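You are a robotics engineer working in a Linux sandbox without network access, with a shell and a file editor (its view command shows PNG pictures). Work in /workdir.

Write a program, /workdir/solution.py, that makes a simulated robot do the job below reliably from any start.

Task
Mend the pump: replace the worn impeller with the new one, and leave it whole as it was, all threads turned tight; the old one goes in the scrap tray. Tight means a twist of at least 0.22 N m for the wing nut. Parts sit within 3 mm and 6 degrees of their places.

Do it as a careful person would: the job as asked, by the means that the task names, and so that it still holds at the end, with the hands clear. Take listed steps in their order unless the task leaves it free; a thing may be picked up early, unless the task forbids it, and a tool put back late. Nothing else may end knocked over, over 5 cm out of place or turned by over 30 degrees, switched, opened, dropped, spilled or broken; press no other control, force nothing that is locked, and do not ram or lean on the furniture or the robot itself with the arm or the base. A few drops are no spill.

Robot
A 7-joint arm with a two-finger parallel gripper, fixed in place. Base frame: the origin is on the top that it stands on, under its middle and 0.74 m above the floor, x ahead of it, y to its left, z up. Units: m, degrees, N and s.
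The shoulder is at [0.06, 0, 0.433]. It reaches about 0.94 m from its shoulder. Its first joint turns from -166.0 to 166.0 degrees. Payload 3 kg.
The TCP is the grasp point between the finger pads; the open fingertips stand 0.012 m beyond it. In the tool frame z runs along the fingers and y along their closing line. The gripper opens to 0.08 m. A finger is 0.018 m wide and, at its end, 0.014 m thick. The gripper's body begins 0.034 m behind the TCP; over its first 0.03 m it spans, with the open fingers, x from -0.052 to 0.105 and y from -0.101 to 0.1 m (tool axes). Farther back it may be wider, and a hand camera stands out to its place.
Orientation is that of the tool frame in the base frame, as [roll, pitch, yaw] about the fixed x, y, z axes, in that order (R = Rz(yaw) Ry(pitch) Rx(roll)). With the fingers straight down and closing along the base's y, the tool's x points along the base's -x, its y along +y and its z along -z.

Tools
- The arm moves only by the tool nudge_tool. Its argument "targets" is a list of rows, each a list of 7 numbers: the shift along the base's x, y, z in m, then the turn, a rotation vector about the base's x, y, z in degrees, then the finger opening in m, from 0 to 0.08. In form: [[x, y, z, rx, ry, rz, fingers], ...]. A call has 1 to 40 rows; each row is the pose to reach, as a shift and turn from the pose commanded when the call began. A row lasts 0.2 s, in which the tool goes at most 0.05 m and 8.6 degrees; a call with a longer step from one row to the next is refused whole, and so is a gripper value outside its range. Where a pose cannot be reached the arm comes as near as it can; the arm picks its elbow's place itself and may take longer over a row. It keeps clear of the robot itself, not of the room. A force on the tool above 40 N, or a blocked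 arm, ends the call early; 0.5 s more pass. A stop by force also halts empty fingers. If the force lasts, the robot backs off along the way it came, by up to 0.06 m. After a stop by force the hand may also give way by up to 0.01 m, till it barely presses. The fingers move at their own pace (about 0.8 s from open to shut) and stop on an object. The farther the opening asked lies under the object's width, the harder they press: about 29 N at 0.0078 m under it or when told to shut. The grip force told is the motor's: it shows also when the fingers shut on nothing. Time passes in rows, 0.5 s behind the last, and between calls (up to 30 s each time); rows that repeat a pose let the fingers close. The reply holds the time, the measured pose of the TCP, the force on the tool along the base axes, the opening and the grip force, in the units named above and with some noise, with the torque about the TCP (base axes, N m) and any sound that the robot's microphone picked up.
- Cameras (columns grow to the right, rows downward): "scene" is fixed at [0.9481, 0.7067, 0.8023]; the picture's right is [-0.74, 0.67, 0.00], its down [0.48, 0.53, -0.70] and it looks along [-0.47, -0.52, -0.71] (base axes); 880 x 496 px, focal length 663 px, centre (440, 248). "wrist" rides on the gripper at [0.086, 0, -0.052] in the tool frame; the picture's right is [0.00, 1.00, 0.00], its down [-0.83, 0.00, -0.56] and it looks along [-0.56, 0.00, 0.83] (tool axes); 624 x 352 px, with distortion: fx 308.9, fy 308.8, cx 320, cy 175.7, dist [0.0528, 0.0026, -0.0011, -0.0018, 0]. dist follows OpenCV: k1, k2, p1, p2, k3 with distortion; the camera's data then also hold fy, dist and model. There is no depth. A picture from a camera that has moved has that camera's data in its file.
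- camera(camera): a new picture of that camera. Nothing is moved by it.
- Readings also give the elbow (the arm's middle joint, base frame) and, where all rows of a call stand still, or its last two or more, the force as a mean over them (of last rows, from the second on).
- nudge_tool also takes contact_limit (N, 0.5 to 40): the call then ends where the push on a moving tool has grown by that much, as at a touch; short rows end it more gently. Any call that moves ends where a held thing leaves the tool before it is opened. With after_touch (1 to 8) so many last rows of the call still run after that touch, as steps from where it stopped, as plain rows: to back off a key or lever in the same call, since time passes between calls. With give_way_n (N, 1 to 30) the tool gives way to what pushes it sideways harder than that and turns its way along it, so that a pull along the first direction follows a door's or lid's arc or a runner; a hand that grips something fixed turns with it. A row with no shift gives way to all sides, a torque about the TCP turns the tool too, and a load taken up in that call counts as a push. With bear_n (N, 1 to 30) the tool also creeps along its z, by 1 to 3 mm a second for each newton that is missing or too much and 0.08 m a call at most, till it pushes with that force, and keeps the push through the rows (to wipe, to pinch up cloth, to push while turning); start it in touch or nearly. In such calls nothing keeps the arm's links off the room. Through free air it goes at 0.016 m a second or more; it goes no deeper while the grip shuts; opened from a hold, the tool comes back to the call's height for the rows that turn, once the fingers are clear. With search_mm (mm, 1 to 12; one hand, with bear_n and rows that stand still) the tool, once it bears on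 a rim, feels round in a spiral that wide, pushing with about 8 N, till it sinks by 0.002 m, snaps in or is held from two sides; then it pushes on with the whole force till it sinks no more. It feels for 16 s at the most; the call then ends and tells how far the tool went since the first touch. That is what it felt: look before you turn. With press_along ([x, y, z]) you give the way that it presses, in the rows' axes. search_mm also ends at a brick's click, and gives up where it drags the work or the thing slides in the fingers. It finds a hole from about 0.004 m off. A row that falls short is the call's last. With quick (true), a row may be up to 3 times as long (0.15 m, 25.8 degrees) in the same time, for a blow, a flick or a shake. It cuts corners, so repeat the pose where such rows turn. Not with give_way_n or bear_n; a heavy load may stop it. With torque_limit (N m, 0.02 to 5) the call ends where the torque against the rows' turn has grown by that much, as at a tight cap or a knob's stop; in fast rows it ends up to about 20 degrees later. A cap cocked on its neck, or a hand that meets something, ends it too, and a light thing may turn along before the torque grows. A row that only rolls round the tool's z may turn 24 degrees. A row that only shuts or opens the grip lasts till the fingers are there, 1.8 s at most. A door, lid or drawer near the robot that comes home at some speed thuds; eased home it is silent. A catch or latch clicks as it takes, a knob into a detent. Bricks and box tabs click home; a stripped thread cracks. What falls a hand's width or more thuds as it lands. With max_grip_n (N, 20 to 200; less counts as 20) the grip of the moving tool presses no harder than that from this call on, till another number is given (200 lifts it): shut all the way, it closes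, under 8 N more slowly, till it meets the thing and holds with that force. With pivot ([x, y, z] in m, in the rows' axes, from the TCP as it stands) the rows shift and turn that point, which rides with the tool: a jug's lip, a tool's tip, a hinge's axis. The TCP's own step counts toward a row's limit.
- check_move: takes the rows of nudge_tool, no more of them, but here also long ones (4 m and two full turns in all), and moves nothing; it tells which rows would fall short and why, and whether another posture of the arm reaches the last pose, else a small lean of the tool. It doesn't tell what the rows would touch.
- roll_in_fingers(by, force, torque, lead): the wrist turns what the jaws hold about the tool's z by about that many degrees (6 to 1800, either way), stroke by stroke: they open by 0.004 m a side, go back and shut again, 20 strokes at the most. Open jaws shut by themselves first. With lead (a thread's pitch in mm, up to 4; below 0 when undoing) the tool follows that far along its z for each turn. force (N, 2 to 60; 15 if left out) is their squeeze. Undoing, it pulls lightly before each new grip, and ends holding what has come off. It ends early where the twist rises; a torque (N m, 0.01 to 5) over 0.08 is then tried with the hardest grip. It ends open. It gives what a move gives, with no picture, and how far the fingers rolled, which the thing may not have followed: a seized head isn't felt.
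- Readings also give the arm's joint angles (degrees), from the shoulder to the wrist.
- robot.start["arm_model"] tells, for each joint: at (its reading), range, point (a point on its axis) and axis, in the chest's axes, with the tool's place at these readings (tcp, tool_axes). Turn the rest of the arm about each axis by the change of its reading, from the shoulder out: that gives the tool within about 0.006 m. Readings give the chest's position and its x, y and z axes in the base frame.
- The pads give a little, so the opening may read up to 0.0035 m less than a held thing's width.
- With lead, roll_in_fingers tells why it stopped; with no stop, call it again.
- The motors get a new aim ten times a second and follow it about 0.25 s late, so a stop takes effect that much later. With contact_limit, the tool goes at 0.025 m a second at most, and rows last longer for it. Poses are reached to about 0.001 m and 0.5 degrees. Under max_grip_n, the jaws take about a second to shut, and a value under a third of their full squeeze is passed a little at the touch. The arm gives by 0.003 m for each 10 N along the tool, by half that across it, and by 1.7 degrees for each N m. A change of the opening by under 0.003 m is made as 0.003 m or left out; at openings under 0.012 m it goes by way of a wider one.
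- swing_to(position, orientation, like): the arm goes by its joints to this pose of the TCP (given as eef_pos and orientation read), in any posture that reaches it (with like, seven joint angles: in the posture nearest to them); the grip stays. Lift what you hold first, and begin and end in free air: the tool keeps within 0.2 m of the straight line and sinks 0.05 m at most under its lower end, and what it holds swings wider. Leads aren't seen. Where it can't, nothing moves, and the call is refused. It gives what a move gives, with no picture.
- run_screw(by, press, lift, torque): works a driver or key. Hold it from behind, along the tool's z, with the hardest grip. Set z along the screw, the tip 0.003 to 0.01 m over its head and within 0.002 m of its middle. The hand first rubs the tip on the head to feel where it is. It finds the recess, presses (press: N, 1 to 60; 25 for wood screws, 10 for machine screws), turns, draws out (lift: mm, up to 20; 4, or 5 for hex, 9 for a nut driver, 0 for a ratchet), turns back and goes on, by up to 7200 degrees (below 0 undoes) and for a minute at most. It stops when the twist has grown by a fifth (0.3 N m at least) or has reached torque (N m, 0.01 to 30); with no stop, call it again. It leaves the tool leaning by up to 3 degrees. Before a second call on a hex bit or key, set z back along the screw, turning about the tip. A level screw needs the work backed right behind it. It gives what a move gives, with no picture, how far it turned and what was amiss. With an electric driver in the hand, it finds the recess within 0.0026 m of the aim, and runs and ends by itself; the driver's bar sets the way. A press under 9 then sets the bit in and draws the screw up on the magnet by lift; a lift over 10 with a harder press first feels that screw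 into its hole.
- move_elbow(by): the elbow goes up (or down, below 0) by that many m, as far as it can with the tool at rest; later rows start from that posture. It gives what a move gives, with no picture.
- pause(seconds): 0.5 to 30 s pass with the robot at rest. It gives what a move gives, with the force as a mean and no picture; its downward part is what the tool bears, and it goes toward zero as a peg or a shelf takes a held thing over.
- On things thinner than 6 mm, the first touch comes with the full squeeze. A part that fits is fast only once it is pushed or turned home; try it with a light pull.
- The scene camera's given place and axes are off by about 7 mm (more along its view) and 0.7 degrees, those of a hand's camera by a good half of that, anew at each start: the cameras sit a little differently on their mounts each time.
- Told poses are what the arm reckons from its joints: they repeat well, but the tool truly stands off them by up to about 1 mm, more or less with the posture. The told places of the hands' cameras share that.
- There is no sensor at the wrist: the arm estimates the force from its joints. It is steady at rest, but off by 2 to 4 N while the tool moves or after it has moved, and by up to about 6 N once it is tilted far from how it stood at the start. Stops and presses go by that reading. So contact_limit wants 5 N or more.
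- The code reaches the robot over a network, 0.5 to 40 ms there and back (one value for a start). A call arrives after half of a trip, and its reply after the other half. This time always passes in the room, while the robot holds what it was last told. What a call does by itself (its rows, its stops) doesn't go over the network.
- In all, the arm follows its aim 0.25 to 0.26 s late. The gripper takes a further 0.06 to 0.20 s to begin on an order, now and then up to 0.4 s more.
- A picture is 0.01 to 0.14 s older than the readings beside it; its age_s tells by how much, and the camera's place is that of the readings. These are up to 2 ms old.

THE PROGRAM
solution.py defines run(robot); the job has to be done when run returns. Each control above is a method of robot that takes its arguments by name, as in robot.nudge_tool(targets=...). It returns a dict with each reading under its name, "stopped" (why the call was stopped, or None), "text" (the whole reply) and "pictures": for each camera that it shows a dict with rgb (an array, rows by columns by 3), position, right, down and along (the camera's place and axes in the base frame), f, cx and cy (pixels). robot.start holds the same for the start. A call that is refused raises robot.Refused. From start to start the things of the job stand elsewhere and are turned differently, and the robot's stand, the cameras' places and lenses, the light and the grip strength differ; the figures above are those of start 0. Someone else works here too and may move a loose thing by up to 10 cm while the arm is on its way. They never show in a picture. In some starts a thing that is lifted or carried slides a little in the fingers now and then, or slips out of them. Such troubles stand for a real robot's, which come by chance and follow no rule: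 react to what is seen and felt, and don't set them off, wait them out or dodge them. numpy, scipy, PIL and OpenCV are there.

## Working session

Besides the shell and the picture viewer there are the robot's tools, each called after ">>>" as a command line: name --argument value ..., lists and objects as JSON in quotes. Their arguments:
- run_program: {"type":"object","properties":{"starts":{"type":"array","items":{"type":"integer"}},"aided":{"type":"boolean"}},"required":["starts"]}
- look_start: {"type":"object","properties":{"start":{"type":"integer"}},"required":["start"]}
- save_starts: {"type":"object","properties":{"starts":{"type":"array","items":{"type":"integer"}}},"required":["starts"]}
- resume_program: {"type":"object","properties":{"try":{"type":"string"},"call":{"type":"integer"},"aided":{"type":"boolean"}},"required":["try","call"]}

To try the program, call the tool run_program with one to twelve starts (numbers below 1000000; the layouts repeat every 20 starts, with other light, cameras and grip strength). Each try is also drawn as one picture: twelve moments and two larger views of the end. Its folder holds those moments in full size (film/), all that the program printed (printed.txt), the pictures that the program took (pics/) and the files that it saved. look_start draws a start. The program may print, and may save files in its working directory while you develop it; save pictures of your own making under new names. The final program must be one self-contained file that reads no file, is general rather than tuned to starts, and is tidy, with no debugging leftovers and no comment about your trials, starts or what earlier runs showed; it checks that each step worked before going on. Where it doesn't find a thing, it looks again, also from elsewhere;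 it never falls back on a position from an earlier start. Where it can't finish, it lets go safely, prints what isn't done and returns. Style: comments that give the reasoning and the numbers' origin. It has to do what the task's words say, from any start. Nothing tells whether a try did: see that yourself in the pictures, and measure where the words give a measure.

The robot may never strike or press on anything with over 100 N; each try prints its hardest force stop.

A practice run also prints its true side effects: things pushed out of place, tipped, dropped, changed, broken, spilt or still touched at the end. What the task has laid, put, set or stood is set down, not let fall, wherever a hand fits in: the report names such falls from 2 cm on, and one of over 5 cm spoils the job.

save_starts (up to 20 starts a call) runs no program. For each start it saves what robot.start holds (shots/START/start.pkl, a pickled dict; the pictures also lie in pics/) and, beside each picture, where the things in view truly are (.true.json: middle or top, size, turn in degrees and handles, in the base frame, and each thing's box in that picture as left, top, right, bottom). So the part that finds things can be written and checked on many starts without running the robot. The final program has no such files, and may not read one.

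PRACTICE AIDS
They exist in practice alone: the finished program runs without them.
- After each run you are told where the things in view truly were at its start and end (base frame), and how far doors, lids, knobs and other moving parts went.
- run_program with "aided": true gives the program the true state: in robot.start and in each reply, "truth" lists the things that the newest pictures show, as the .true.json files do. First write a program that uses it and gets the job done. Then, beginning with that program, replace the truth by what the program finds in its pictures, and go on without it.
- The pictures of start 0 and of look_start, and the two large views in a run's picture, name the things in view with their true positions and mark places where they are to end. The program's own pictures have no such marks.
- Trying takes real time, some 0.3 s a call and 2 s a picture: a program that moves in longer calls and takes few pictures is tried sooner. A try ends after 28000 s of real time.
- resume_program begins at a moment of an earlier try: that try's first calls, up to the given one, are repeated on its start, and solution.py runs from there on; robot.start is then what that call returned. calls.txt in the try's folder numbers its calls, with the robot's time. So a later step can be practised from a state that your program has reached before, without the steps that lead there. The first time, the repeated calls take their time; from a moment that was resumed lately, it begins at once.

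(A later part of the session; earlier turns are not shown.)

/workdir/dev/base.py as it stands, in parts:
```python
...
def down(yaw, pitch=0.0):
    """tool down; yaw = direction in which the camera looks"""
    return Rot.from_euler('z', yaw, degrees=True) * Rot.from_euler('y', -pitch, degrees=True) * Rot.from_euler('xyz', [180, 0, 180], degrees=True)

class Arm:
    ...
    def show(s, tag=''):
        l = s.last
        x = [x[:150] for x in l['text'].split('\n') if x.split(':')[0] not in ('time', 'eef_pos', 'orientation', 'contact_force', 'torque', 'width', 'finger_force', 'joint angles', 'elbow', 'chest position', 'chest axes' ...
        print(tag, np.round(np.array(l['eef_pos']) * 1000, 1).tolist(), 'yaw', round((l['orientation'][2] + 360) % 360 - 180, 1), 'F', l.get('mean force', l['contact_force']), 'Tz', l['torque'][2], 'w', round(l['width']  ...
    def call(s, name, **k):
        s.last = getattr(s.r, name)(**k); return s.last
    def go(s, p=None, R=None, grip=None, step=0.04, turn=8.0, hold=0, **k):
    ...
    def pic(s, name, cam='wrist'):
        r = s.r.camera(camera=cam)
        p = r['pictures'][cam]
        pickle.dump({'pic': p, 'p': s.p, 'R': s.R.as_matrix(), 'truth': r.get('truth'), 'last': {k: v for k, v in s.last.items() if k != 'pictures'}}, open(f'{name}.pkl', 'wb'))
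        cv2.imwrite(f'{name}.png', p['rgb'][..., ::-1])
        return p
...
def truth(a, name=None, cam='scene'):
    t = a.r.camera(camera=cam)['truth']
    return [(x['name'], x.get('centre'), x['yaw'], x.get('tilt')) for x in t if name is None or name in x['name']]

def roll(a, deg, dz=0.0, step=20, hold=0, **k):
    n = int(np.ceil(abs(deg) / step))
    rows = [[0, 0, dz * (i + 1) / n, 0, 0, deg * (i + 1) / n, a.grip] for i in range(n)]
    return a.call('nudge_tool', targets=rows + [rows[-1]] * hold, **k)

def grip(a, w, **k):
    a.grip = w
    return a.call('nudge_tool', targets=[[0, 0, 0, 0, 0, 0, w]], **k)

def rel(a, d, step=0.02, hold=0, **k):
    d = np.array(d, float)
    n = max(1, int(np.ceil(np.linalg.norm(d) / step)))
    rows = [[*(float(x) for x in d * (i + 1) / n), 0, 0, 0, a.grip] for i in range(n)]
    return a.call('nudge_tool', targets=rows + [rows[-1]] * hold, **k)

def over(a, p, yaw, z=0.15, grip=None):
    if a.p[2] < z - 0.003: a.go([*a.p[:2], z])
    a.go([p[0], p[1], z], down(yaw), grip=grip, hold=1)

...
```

```bash
cd /workdir; R=$(ls -d runs/*/ | tail -1); echo $R; head -34 $R/printed.txt | cut -c1-260
```

```text
runs/007_start1/
down [0.003, 0, 0] [482.3, 13.5, 125.1] yaw -180.0 F [1.3, -2.6, 0.5] Tz -0.02 w 14.1 stopped in row 4: the force on the tool changed by as much as was asked; the commanded pose now lies on the row's line, as far along as the tool got
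push [482.5, 13.6, 125.1] yaw -180.0 F [0.22, -2.75, 5.88] Tz -0.02 w 14.1
[('wing nut', [0.483, 0.014, 0.12], -22.0, 1)]
up [482.2, 13.8, 134.6] yaw -180.0 F [0.4, -0.5, -0.8] Tz -0.13 w 14.1
down [0, 0.002, 0] [479.6, 16.1, 124.8] yaw -180.0 F [1.0, -0.3, 0.8] Tz -0.11 w 14.1 stopped in row 3: the force on the tool changed by as much as was asked; the commanded pose now lies on the row's line, as far along as the tool got
push [479.8, 16.2, 124.8] yaw -180.0 F [-0.11, -0.43, 6.53] Tz -0.11 w 14.1
[('wing nut', [0.481, 0.016, 0.121], -22.0, 1)]
up [479.4, 16.5, 134.7] yaw -180.0 F [1.7, 0.5, -0.9] Tz -0.1 w 14.1
down [0.0012, 0, 0] [480.9, 13.5, 124.6] yaw -180.0 F [0.2, 0.2, -0.3] Tz -0.04 w 14.1 stopped in row 3: the force on the tool changed by as much as was asked; the commanded pose now lies on the row's line, as far along as the tool got
push [480.0, 13.7, 123.5] yaw -180.0 F [-2.25, 0.16, 3.76] Tz -0.01 w 14.1
[('wing nut', [0.481, 0.014, 0.119], -22.0, 1)]
up [481.5, 13.6, 134.3] yaw -180.0 F [-0.4, -0.3, -1.9] Tz -0.09 w 14.1
down [0, 0, 0] [479.2, 14.0, 120.0] yaw 179.9 F [-0.5, -1.3, 1.3] Tz -0.17 w 14.1 stopped in row 6: the force on the tool changed by as much as was asked; the commanded pose now lies on the row's line, as far along as the tool got
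push [479.2, 14.0, 120.0] yaw 179.9 F [-2.13, -1.5, 7.39] Tz -0.17 w 14.1
[('wing nut', [0.48, 0.014, 0.115], -22.0, 0)]
roll0 [480.6, 14.1, 119.2] yaw 0.2 F [1.4, -2.1, 4.9] Tz -0.05 w 14.1
pull [480.6, 14.0, 119.2] yaw 0.3 F [5.33, -1.17, -6.29] Tz -0.05 w 14.1
[('wing nut', [0.48, 0.014, 0.115], 158.0, 0)]
roll1 [480.4, 14.1, 117.7] yaw -0.6 F [5.1, -1.5, -0.8] Tz -0.06 w 14.1
roll2 [480.5, 14.1, 117.4] yaw -0.2 F [4.5, 0.7, -1.6] Tz -0.14 w 14.1
roll10 [480.3, 14.0, 113.3] yaw -0.4 F [4.0, -0.7, -1.7] Tz 0.0 w 14.1
roll11 [479.9, 13.9, 113.0] yaw 0.0 F [2.1, 2.9, -0.5] Tz 0.13 w 14.3
roll12 [479.5, 14.2, 113.0] yaw 167.9 F [-0.3, 0.1, -0.9] Tz -0.11 w 14.3 stopped in row 3: the torque grew by the amount asked; the commanded pose is now the measured one
[('wing nut', [0.48, 0.014, 0.109], -34.0, 0)]
more [479.5, 14.3, 113.0] yaw 166.2 F [0.23, -0.67, 0.11] Tz 0.06 w 14.3
more [479.5, 14.3, 113.0] yaw 164.5 F [0.62, -0.96, 0.27] Tz 0.13 w 14.3
more [479.4, 14.3, 113.0] yaw 162.2 F [2.11, 0.02, 0.63] Tz 0.22 w 14.3
more [479.4, 14.3, 113.0] yaw 160.1 F [1.62, 0.25, 0.06] Tz 0.28 w 14.5
more [479.4, 14.4, 113.0] yaw 158.4 F [0.62, 0.37, 0.18] Tz 0.14 w 14.7
[('wing nut', [0.48, 0.014, 0.109], -35.0, 0)]
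more [479.3, 14.4, 113.0] yaw 156.3 F [0.84, -0.09, 0.15] Tz 0.11 w 14.7
more [479.3, 14.4, 113.0] yaw 154.3 F [1.06, -0.56, -0.2] Tz 0.01 w 14.7
more [479.3, 14.5, 113.0] yaw 152.1 F [0.65, -1.28, -0.31] Tz 0.06 w 14.9
more [479.1, 14.4, 112.9] yaw 150.1 F [0.6, -0.58, -0.77] Tz 0.14 w 14.9
```

```bash
cd /workdir; cat dev/base.py > solution.py; cat >> solution.py <<'EOF'

def nut(a):
    print([t[1:3] for t in truth(a, 'nut', 'scene')])

def tq(a, n=4):
    v = []
    for i in range(n):
        rel(a, [0, 0, 0]); v.append(a.last['torque'][2])
    return round(float(np.mean(v)), 2)

def run(robot):
    a = Arm(robot)
    c = np.array([0.48, 0.07, 0.0])
    for ang, force, yaw0, w in [(270, 60, 22.5, 0.044), (30, 200, 22.5, 0.044), (150, 200, 90, 0.05)]:
        n = c + [0.056 * np.cos(np.radians(ang)), 0.056 * np.sin(np.radians(ang)), 0.114 if yaw0 < 90 else 0.116]
        over(a, n, yaw0, 0.16, w)
        a.go(n + [0, 0, 0.005], down(yaw0), hold=1)
        a.go(n, down(yaw0), hold=2)
        grip(a, 0.0, max_grip_n=force); a.show('grip'); print(a.last['finger_force'], tq(a))
        out = []
        for i in range(9):
            roll(a, -1.0 if i < 4 else -3, hold=1)
            if 'crack' in a.last['text'] or a.last['stopped']: a.show('!!')
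            out.append((a.last['orientation'][2], tq(a, 3), a.last['width']))
        print(out); nut(a)
        grip(a, w); rel(a, [0, 0, 0.04])
EOF
```

```text
(no output)
```

>>> run_program --starts '[1]' --aided true

```text
start 1: the program ran to its end; ended at 115 s after 143 calls; force stops 0; side effects: none; picture: runs/008_start1/film.png
truly, at the start (base frame, m): new impeller middle [0.244, 0.119, 0.01], turned 36.0 degrees; impeller cup middle [0.48, 0.07, 0.076], turned 180.0 degrees; clamp yoke middle [0.48, 0.056, 0.105], turned 180.0 degrees; wing nut middle [0.48, 0.014, 0.109], turned -180.0 degrees; wing nut middle [0.528, 0.098, 0.109], turned -180.0 degrees; wing nut middle [0.432, 0.098, 0.109], turned -180.0 degrees; pump scrap top [0.81, 0.05, 0.004], turned 180.0 degrees; pump leaflet middle [0.611, -0.294, 0.133], turned 178.0 degrees; wire spool middle [0.418, -0.477, 0.323], turned -125.0 degrees
truly, at the end (base frame, m): new impeller middle [0.244, 0.119, 0.01], turned 36.0 degrees; impeller cup middle [0.48, 0.07, 0.076], turned 180.0 degrees; clamp yoke middle [0.48, 0.056, 0.104], turned -180.0 degrees; wing nut middle [0.48, 0.014, 0.109], turned 169.0 degrees; wing nut middle [0.528, 0.098, 0.109], turned 169.0 degrees; wing nut middle [0.432, 0.098, 0.109], turned 169.0 degrees; pump scrap top [0.81, 0.05, 0.004], turned 180.0 degrees; scrap tray middle [0.81, 0.05, 0.015], turned 180.0 degrees; pump leaflet middle [0.611, -0.294, 0.133], turned 178.0 degrees
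grip [479.9, 14.0, 114.2] yaw 22.5 F [-0.02, 0.9, 0.09] Tz 0.04 w 14.1
38.2 0.06
[(-158.3, -0.06, 0.0141), (-159.2, -0.04, 0.0143), (-160.1, 0.06, 0.0143), (-161.0, 0.07, 0.0143), (-164.2, 0.18, 0.0143), (-167.1, 0.09, 0.0143), (-170.1, 0.22, 0.0143), (-173.0, 0.15, 0.0143), (-176.0, 0.15, 0.0145)]
[([0.48, 0.014, 0.109], 169.0), ([0.528, 0.098, 0.109], -180.0), ([0.432, 0.098, 0.109], -180.0)]
grip [528.7, 98.2, 114.3] yaw 22.4 F [0.82, -0.27, 0.03] Tz 0.17 w 14.1
38.1 0.11
[(-158.0, 0.09, 0.0141), (-159.2, 0.04, 0.0143), (-160.1, 0.14, 0.0143), (-161.0, 0.18, 0.0143), (-164.0, 0.11, 0.0143), (-166.9, 0.11, 0.0143), (-170.0, 0.23, 0.0143), (-173.0, 0.15, 0.0143), (-176.0, 0.15, 0.0145)]
[([0.48, 0.014, 0.109], 169.0), ([0.528, 0.098, 0.109], 169.0), ([0.432, 0.098, 0.109], -180.0)]
grip [431.5, 98.5, 116.4] yaw 89.7 F [0.41, -0.83, 0.52] Tz -0.01 w 32.3
38.2 -0.04
[(-90.9, 0.06, 0.0323), (-91.9, 0.05, 0.0323), (-92.9, 0.11, 0.0323), (-93.8, 0.01, 0.0323), (-97.0, 0.14, 0.0323), (-99.8, 0.14, 0.0323), (-102.9, 0.11, 0.0323), (-105.9, -0.04, 0.0319), (-109.0, -0.01, 0.0319)]
[([0.48, 0.014, 0.109], 169.0), ([0.528, 0.098, 0.109], 169.0), ([0.432, 0.098, 0.109], 169.0)]
```

```bash
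cd /workdir; cat dev/base.py > solution.py; cat >> solution.py <<'EOF'

def nut(a):
    print([t[2] for t in truth(a, 'nut', 'scene')])

def tq(a, n=4):
    v = []
    for i in range(n):
        rel(a, [0, 0, 0]); v.append(a.last['torque'][2])
    return round(float(np.mean(v)), 2)

def run(robot):
    a = Arm(robot)
    c = np.array([0.48, 0.07, 0.0])
    for ang, z, yaw0, steps in [(270, 0.114, -22.5, [-12] + [-4] * 10), (30, 0.1215, 0, [-4, -4, -2, -2, -2, -2, -2, -2, -2, -3, -3, -3]), (150, 0.1215, 0, [])]:
        n = c + [0.056 * np.cos(np.radians(ang)), 0.056 * np.sin(np.radians(ang)), z]
        over(a, n, yaw0, 0.16, 0.03)
        a.go(n + [0, 0, 0.005], down(yaw0), hold=1)
        a.go(n, down(yaw0), hold=2)
        grip(a, 0.0); a.show('grip'); print(a.last['finger_force'], tq(a))
        out = []
        for s in steps:
            roll(a, s, hold=1)
            if 'crack' in a.last['text'] or a.last['stopped']: a.show('!!')
            out.append((round(a.last['orientation'][2] % 360 - 180, 1), tq(a, 3), a.last['width']))
        if not steps:
            a.call('roll_in_fingers', by=90, force=30, torque=0.35, lead=1.0); a.show('rif')
        print(out); nut(a); a.pic(f't{ang}')
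        grip(a, 0.03); rel(a, [0, 0, 0.04])
EOF
```

```text
(no output)
```

>>> run_program --starts '[1]' --aided true

```text
start 1: the program ran to its end; ended at 113 s after 130 calls; force stops 0; side effects: none; picture: runs/009_start1/film.png
truly, at the start (base frame, m): new impeller middle [0.244, 0.119, 0.01], turned 36.0 degrees; impeller cup middle [0.48, 0.07, 0.076], turned 180.0 degrees; clamp yoke middle [0.48, 0.056, 0.105], turned 180.0 degrees; wing nut middle [0.48, 0.014, 0.109], turned -180.0 degrees; wing nut middle [0.528, 0.098, 0.109], turned -180.0 degrees; wing nut middle [0.432, 0.098, 0.109], turned -180.0 degrees; pump scrap top [0.81, 0.05, 0.004], turned 180.0 degrees; pump leaflet middle [0.611, -0.294, 0.133], turned 178.0 degrees; wire spool middle [0.418, -0.477, 0.323], turned -125.0 degrees
truly, at the end (base frame, m): new impeller middle [0.244, 0.119, 0.01], turned 36.0 degrees; impeller cup middle [0.48, 0.07, 0.076], turned 180.0 degrees; clamp yoke middle [0.48, 0.056, 0.104], turned 180.0 degrees; wing nut middle [0.48, 0.014, 0.109], turned 139.0 degrees; wing nut middle [0.528, 0.098, 0.109], turned 151.0 degrees; wing nut middle [0.432, 0.098, 0.109], turned 163.0 degrees; pump scrap top [0.81, 0.05, 0.004], turned 180.0 degrees; scrap tray middle [0.81, 0.05, 0.015], turned 180.0 degrees; pump leaflet middle [0.611, -0.294, 0.133], turned 178.0 degrees
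grip [479.9, 14.2, 114.3] yaw -22.2 F [-0.32, -1.46, 0.7] Tz 0.1 w 14.1
38.3 -0.01
[(-33.7, 0.19, 0.0143), (-38.0, 0.23, 0.0143), (-41.8, 0.25, 0.0145), (-45.6, 0.08, 0.0145), (-49.6, 0.26, 0.0147), (-53.5, 0.34, 0.0147), (-57.4, 0.42, 0.0147), (-61.3, 0.31, 0.0147), (-65.1, 0.35, 0.0149), (-69.1, 0.48, 0.0149), (-73.1, 0.63, 0.0149)]
[139.0, -180.0, -180.0]
grip [529.5, 97.9, 123.8] yaw 0.1 F [-0.24, -1.04, 3.45] Tz 0.02 w 2.9
38.0 -0.01
[(-3.3, 0.12, 0.0029), (-7.2, 0.18, 0.0029), (-9.1, 0.16, 0.0029), (-11.3, 0.09, 0.0029), (-13.0, 0.15, 0.0029), (-15.1, 0.32, 0.0029), (-17.1, 0.33, 0.0029), (-18.7, 0.43, 0.0029), (-21.0, 0.36, 0.0032), (-23.9, 0.39, 0.0029), (-26.6, 0.41, 0.0032), (-29.8, 0.52, 0.0032)]
[139.0, 151.0, -180.0]
grip [431.5, 98.1, 122.2] yaw 0.0 F [0.35, -0.9, 0.04] Tz -0.21 w 5.3
37.9 -0.2
rif [431.6, 98.1, 122.1] yaw -21.6 F [0.71, 0.67, -1.38] Tz 0.05 w 12.2 fingers rolled: 11.0 strokes: 2 stopped: the twist at the wrist rose to the torque asked for
[]
[139.0, 151.0, 163.0]
```

```bash
cd /workdir; cat > dev/p1_motion.py <<'EOF'
import numpy as np
import cv2
from scipy.optimize import least_squares
from scipy.spatial.transform import Rotation as Rot

UP = np.array([0.0, 0.0, 1.0])


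class Trouble(Exception):
    """A step did not work and cannot be put right."""


def wrap(angle, period=360.0):
    return (angle + period / 2) % period - period / 2


def heading(angle):
    return np.array([np.cos(np.radians(angle)), np.sin(np.radians(angle)), 0.0])


def angle_of(v):
    return float(np.degrees(np.arctan2(v[1], v[0])))


def spin(angle):
    return Rot.from_euler("z", angle, degrees=True).as_matrix()


def at_height(p, z):
    return np.array([p[0], p[1], z])


def flat_distance(p, q):
    return float(np.hypot(p[0] - q[0], p[1] - q[1]))


class Pose:
    """A place p and axes R."""

    def __init__(self, p, R=np.eye(3)):
        self.p, self.R = np.array(p, float), np.array(R, float)

    def __call__(self, points):
        return np.asarray(points, float) @ self.R.T + self.p

    def __matmul__(self, other):
        return Pose(self(other.p), self.R @ other.R)

    def inverse(self):
        return Pose(-self.R.T @ self.p, self.R.T)

    def moved(self, shift=(0, 0, 0), turn=(0, 0, 0)):
        """Shifted, and turned about its own origin by a rotation vector in degrees."""
        return Pose(self.p + shift, Rot.from_rotvec(turn, degrees=True).as_matrix() @ self.R)

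    @property
    def yaw(self):
        return angle_of(self.R[:, 0])

    @property
    def tilt(self):
        return float(np.degrees(np.arccos(np.clip(self.R[2, 2], -1, 1))))


# ---------------------------------------------------------------- the arm

SHOULDER = np.array([0.06, 0.0, 0.433])
CAMERA_IN_TOOL = np.array([0.086, 0.0, -0.052])
VIEW_IN_TOOL = np.array([-0.56, 0.0, 0.83])
FINGERTIP = 0.012          # the fingertips stand this far beyond the TCP
TRAVEL_Z = 0.16            # what hangs 0.03 under the TCP still clears the nuts' top at 0.118


def hand(p, yaw, lean=0.0):
    """Tool pose with the fingers down and the hand camera looking along the heading `yaw`.

    The jaws close across that heading. A lean tips the hand about the closing
    line toward the heading, which raises the camera."""
    return Pose(p, spin(yaw) @ Rot.from_euler("y", lean, degrees=True).as_matrix() @ np.diag([-1.0, 1.0, -1.0]))


def hand_yaw(pose):
    return angle_of(pose.R[:, 1]) - 90.0


def bearing(p):
    return angle_of(np.asarray(p) - SHOULDER)


def wrist_turn(pose):
    """The hand's yaw against the arm's plane. The last joint allows -119 to 209, middle 45."""
    return wrap(hand_yaw(pose) - bearing(pose.p) - 45.0) + 45.0


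class Kinematics:
    """The arm's chain, from robot.start["arm_model"]."""

    def __init__(self, start):
        model, chest = start["arm_model"], np.array(start["chest position"])
        self.zero, self.range = np.array(model["at"]), np.array(model["range"])
        self.points = np.array(model["point"]) + chest
        self.axes = np.array(model["axis"]) / np.linalg.norm(model["axis"], axis=1)[:, None]
        self.tool = Pose(np.array(model["tcp"]) + chest, Rot.from_matrix(np.array(model["tool_axes"]).T).as_matrix())

    def forward(self, joints):
        turns = Rot.from_rotvec(self.axes * (joints - self.zero)[:, None], degrees=True).as_matrix()
        link, points, axes = Pose(np.zeros(3)), [], []
        for point, axis, R in zip(self.points, self.axes, turns):
            points.append(link(point))
            axes.append(link.R @ axis)
            link = link @ Pose(point - R @ point, R)
        return link @ self.tool, np.array(points), np.array(axes)

    def upright(self, pose):
        """Joint angles for a pose with the elbow up and the wrist unflipped, or None."""
        joints = np.array([bearing(pose.p), 30.0, 0.0, 130.0, 0.0, 20.0, -wrist_turn(pose)])
        weight = np.array([1, 1, 0.3, 1, 0.3, 1, 1])   # the two twisting joints move least
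        for _ in range(40):
            tool, points, axes = self.forward(joints)
            error = np.r_[pose.p - tool.p, 0.3 * Rot.from_matrix(pose.R @ tool.R.T).as_rotvec()]
            if np.linalg.norm(error) < 3e-4:
                inside = np.all((joints > self.range[:, 0] + 3) & (joints < self.range[:, 1] - 3))
                return joints if inside else None
            J = np.vstack([np.cross(axes, tool.p - points).T, 0.3 * axes.T]) * weight
            step = np.degrees(weight * (J.T @ np.linalg.solve(J @ J.T + 1e-5 * np.eye(6), error)))
            joints = joints + step * min(1.0, 15.0 / np.abs(step).max())
        return None


class Arm:
    """Moves of the tool, and its latest readings."""

    def __init__(self, robot):
        self.robot, self.reply = robot, robot.start
        self.kinematics = Kinematics(robot.start)
        self.opening = 0.08

    @property
    def pose(self):
        return Pose(self.reply["eef_pos"], Rot.from_euler("xyz", self.reply["orientation"], degrees=True).as_matrix())

    @property
    def p(self):
        return np.array(self.reply["eef_pos"])

    @property
    def width(self):
        return self.reply["width"]

    @property
    def force(self):
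        return np.array(self.reply.get("mean force") or self.reply["contact_force"])

    def call(self, tool, **arguments):
        self.reply = getattr(self.robot, tool)(**arguments)
        return self.reply["stopped"]

    def send(self, rows, **options):
        return self.call("nudge_tool", targets=[[float(v) for v in row] for row in rows], **options)

    def shift(self, by=(0, 0, 0), turn=0.0, step=0.02, turn_step=23.0, rest=0, **options):
        """Shift, and roll about the vertical, from the commanded pose. Returns why it stopped, or None."""
        by = np.array(by, float)
        n = max(1, int(np.ceil(max(np.linalg.norm(by) / step, abs(turn) / turn_step) - 1e-9)))
        n = min(n, 40 - rest)
        rows = [[*(by * k / n), 0, 0, turn * k / n, self.opening] for k in range(1, n + 1)]
        return self.send(rows + rows[-1:] * rest, **options)

    def jaws(self, opening):
        self.opening = opening
        self.shift(max_grip_n=200)

    def follow(self, path, rest=1, **options):
        """Go through these poses, which lie a row's step apart at most."""
        here = self.pose
        for first in range(0, len(path), 38):
            part = path[first:first + 38]
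            rows = [[*(q.p - here.p), *Rot.from_matrix(q.R @ here.R.T).as_rotvec(degrees=True), self.opening]
                    for q in part]
            if self.send(rows + rows[-1:] * rest, **options):
                return self.reply["stopped"]
            here = part[-1]
        return None

    def line(self, goal, step=0.03, **options):
        """Straight to a pose by the shortest turn."""
        here = self.pose
        shift, turn = goal.p - here.p, Rot.from_matrix(goal.R @ here.R.T).as_rotvec(degrees=True)
        n = max(1, int(np.ceil(max(np.linalg.norm(shift) / step, np.linalg.norm(turn) / 8.0))))
        return self.follow([here.moved(shift * k / n, turn * k / n) for k in range(1, n + 1)], **options)

    def miss(self, goal):
        here = self.pose
        return np.linalg.norm(goal.p - here.p), np.degrees(Rot.from_matrix(goal.R @ here.R.T).magnitude())

    def settle(self, goal):
        """Trim out what the joints' friction has left over, as the fits have about 1 mm of play."""
        for _ in range(3):
            distance, angle = self.miss(goal)
            if distance < 0.00045 and angle < 0.5:
                break
            self.line(goal)

    def rise(self, z):
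        if self.p[2] < z - 0.004 and self.line(Pose(at_height(self.p, z), self.pose.R), rest=0):
            raise Trouble("the hand was stopped on its way up")

    def arc(self, goal):
        """Rows round the shoulder to a pose. The hand turns the way that its last joint allows."""
        here = self.pose
        ends = []
        for q in (here, goal):
            lean = np.degrees(np.arctan2(q.R[2, 0], -q.R[2, 2]))
            ends.append(np.array([bearing(q.p), flat_distance(q.p, SHOULDER), q.p[2], wrist_turn(q), lean]))
        change = ends[1] - ends[0]
        length = np.linalg.norm([np.radians(change[0]) * max(ends[0][1], ends[1][1]), change[1], change[2]])
        n = max(1, int(np.ceil(max(length / 0.035, np.hypot(change[0] + change[3], change[4]) / 7.5))))
        path = []
        for k in range(1, n + 1):
            b, r, z, turn, lean = ends[0] + change * k / n
            path.append(hand(at_height(SHOULDER + r * heading(b), z), b + turn, lean))
        return path

    def travel(self, goal, z=TRAVEL_Z):
        """Up to the height z, across, and straight down to a pose in free air."""
        self.rise(z)
        above = Pose(at_height(goal.p, max(z, goal.p[2])), goal.R)
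        stopped = self.follow(self.arc(above), rest=0)
        if stopped or self.miss(above)[0] > 0.006 or self.miss(above)[1] > 3:
            raise Trouble("the arm did not get across: %s" % stopped)
        self.raise_elbow()
        if self.line(goal) or self.miss(goal)[0] > 0.006:
            raise Trouble("the arm did not get down to its place")

    def raise_elbow(self):
        """Near the base the elbow drifts sideways and in the end flips the wrist, which then can't reach out."""
        if abs(self.reply["joint angles"][4]) > 35:
            self.call("move_elbow", by=0.2)
EOF
cat > dev/p2_room.py <<'EOF'


# ---------------------------------------------------------------- room for the hand

def block_points(x, y, z, gap=0.012):
    """Points on the skin of a box."""
    axes = [np.linspace(lo, hi, max(2, int(np.ceil((hi - lo) / gap)) + 1)) for lo, hi in (x, y, z)]
    grid = np.stack(np.meshgrid(*axes, indexing="ij"), -1)
    skin = np.ones(grid.shape[:3], bool)
    skin[1:-1, 1:-1, 1:-1] = False
    return grid[skin]


# Body, the box on its back, the camera on its stalk, and the wrist. The outer bounds are
# those given for the gripper; the split into boxes is read off the scene pictures.
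HAND_POINTS = np.vstack([
    block_points((-0.030, 0.030), (-0.101, 0.101), (-0.105, -0.034)),
    block_points((-0.052, -0.030), (-0.025, 0.025), (-0.095, -0.034)),
    block_points((0.065, 0.112), (-0.024, 0.024), (-0.085, -0.034)),
    block_points((0.030, 0.090), (-0.012, 0.012), (-0.125, -0.075)),
    block_points((-0.055, 0.055), (-0.055, 0.055), (-0.260, -0.105), gap=0.025)])


def finger_points(opening):
    """A finger is 0.018 wide, 0.014 thick at its end and about twice that at its root."""
    return np.array([[x, side * (opening / 2 + share * thick), z]
                     for z, thick in ((0.012, 0.014), (0.002, 0.014), (-0.010, 0.017), (-0.022, 0.023), (-0.034, 0.028))
                     for side in (-1, 1) for share in (0, 0.5, 1) for x in (-0.009, 0, 0.009)])


def box(pose, x, y, z):
    """Distance function of a box with these bounds in the axes of a pose."""
    bounds, back = np.array([x, y, z]), pose.inverse()

    def distance(points):
        beyond = np.abs(back(points) - bounds.mean(1)) - (bounds[:, 1] - bounds[:, 0]) / 2
        return np.linalg.norm(np.maximum(beyond, 0), axis=-1) + np.minimum(beyond.max(-1), 0)
    return distance


def column(foot, radius, top):
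    """Distance function of an upright cylinder."""
    def distance(points):
        beyond = np.stack([np.hypot(points[..., 0] - foot[0], points[..., 1] - foot[1]) - radius,
                           points[..., 2] - top], -1)
        return np.linalg.norm(np.maximum(beyond, 0), axis=-1) + np.minimum(beyond.max(-1), 0)
    return distance


def clearance(points, obstacles):
    return min(float(distance(points).min()) for distance in obstacles)


# The plate that the robot is bolted to, measured in the scene pictures.
STAND = box(Pose(np.zeros(3)), (-0.21, 0.145), (-0.14, 0.22), (0.0, 0.105))
EOF
cat > dev/dbg.py <<'EOF'


import pickle
def dump(arm, name, cam='wrist', **extra):
    r = arm.robot.camera(camera=cam)
    p = r['pictures'][cam]
    pickle.dump({'pic': p, 'p': arm.p, 'R': arm.pose.R, 'truth': r.get('truth'), 'w': arm.width, 'j': arm.reply['joint angles'], **extra}, open(f'{name}.pkl', 'wb'))
    return r
def thing(r, name):
    return next((t for t in r.get('truth') or [] if t['name'] == name), None)
def show(arm, tag=''):
    l = arm.reply
    print(tag, np.round(arm.p * 1000, 1).tolist(), 'yaw %.1f' % wrap(hand_yaw(arm.pose)), 'F', np.round(arm.force, 1).tolist(), 'w %.1f' % (arm.width * 1000), 'j5,6', l['joint angles'][4:6], (l['stopped'] or '')[:70])
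EOF
cat dev/p1_motion.py dev/p2_room.py dev/dbg.py > solution.py; cat >> solution.py <<'EOF'

def view(target, dist, yaw, lean=0):
    h = hand(np.zeros(3), yaw, lean)
    return Pose(np.array(target) - h.R @ (CAMERA_IN_TOOL + dist * VIEW_IN_TOOL), h.R)

def run(robot):
    a = Arm(robot)
    cup = thing(robot.start, 'impeller cup')
    P = Pose(at_height(cup['centre'], 0), spin(cup['yaw'] - 180)); b = bearing(P.p)
    a.travel(view(P.p, 0.42, b, 34), z=0.36); r = dump(a, 'over0'); show(a, 'over')
    new = thing(r, 'new impeller') or thing(robot.start, 'new impeller')
    for k, (yaw, lean) in enumerate([(b - 60, 0), (b + 10, 30), (b + 60, 0), (b + 150, 0)]):
        a.travel(view(P([0, 0, 0.1]), 0.17, yaw, lean), z=0.17); dump(a, f'cal{k}'); show(a, 'cal')
    obstacles = [STAND, box(P, (-0.1, 0.1), (-0.07, 0.07), (0, 0.015)), column(P.p, 0.045, 0.12), box(P, (-0.085, 0.085), (-0.01, 0.01), (0, 0.045)),
                 box(P, (-0.25, 0.35), (-0.4, -0.22), (0.0, 0.27))] + [column(P(0.056 * heading(x)), 0.017, 0.12) for x in (30, 150, 270)]
    def plan(c, yaw0):
        best = None
        for k in range(6):
            for lean in (0, 15, -15, 25, -25, 35, -35):
                g = hand(at_height(c, 0.017), yaw0 + 30 + 60 * k, lean)
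                pts = np.vstack([HAND_POINTS, finger_points(0.06)])
                cl = min(clearance(g(pts) + UP * h, obstacles) for h in (0, 0.03, 0.06))
                q = a.kinematics.upright(g)
                if q is None or q[5] < -3: continue
                s = min(cl, 0.012) * 1000 - abs(lean) * 0.1 - abs(wrist_turn(g) - 20) * 0.01
                if best is None or s > best[0]: best = (s, g, lean, cl)
        return best
    spots = [P([0.18, 0.08, 0]), P([0.18, -0.06, 0])]
    c = new['centre']; yaw0 = new['yaw']
    for k in range(3):
        for t in range(3):
            s, g, lean, cl = plan(c, yaw0)
            a.opening = 0.06
            a.travel(Pose(at_height(g.p, 0.15), g.R)); r = dump(a, f'far{k}_{t}')
            n = thing(r, 'new impeller') or thing(robot.camera(camera='scene'), 'new impeller')
            if flat_distance(n['centre'], c) < 0.003:
                a.line(g.moved(UP * 0.04)); r = dump(a, f'near{k}_{t}'); n = thing(r, 'new impeller') or thing(robot.camera(camera='scene'), 'new impeller')
                if flat_distance(n['centre'], c) < 0.003: break
            print('MOVED', k, c, n['centre'], n['yaw'], a.reply['time']); c = n['centre']; yaw0 = n['yaw']
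        a.line(g, contact_limit=12); a.jaws(0); show(a, f'grip lean {lean} cl {cl:.3f}')
        def rel(tag):
            n = thing(dump(a, tag), 'new impeller')
            if n: print('   ', tag, np.round(a.pose.inverse()(n['centre']) * 1000).tolist(), 'yaw', round(wrap(n['yaw'] - hand_yaw(a.pose) - 30, 60)), 'tilt', n['tilt'], a.width, a.reply['stopped'] or '')
            else: print('   ', tag, 'not seen', a.width)
        rel(f'held{k}')
        a.travel(hand(P([0, 0, 0.17]), b, lean)); rel(f'carried{k}')
        if a.width < 0.03: print('LOST', thing(robot.camera(camera='scene'), 'new impeller')); return
        a.travel(hand(at_height(spots[k % 2], 0.035), b + 10 * k, lean)); rel(f'there{k}')
        if a.width < 0.03: print('LOST', thing(robot.camera(camera='scene'), 'new impeller')); return
        a.shift(UP * -0.021, step=0.004, rest=2); show(a, 'set')
        a.jaws(0.06); a.shift(UP * 0.05)
        n = thing(dump(a, f'left{k}'), 'new impeller'); c = n['centre']; yaw0 = n['yaw']
EOF
```

```text
(no output)
```

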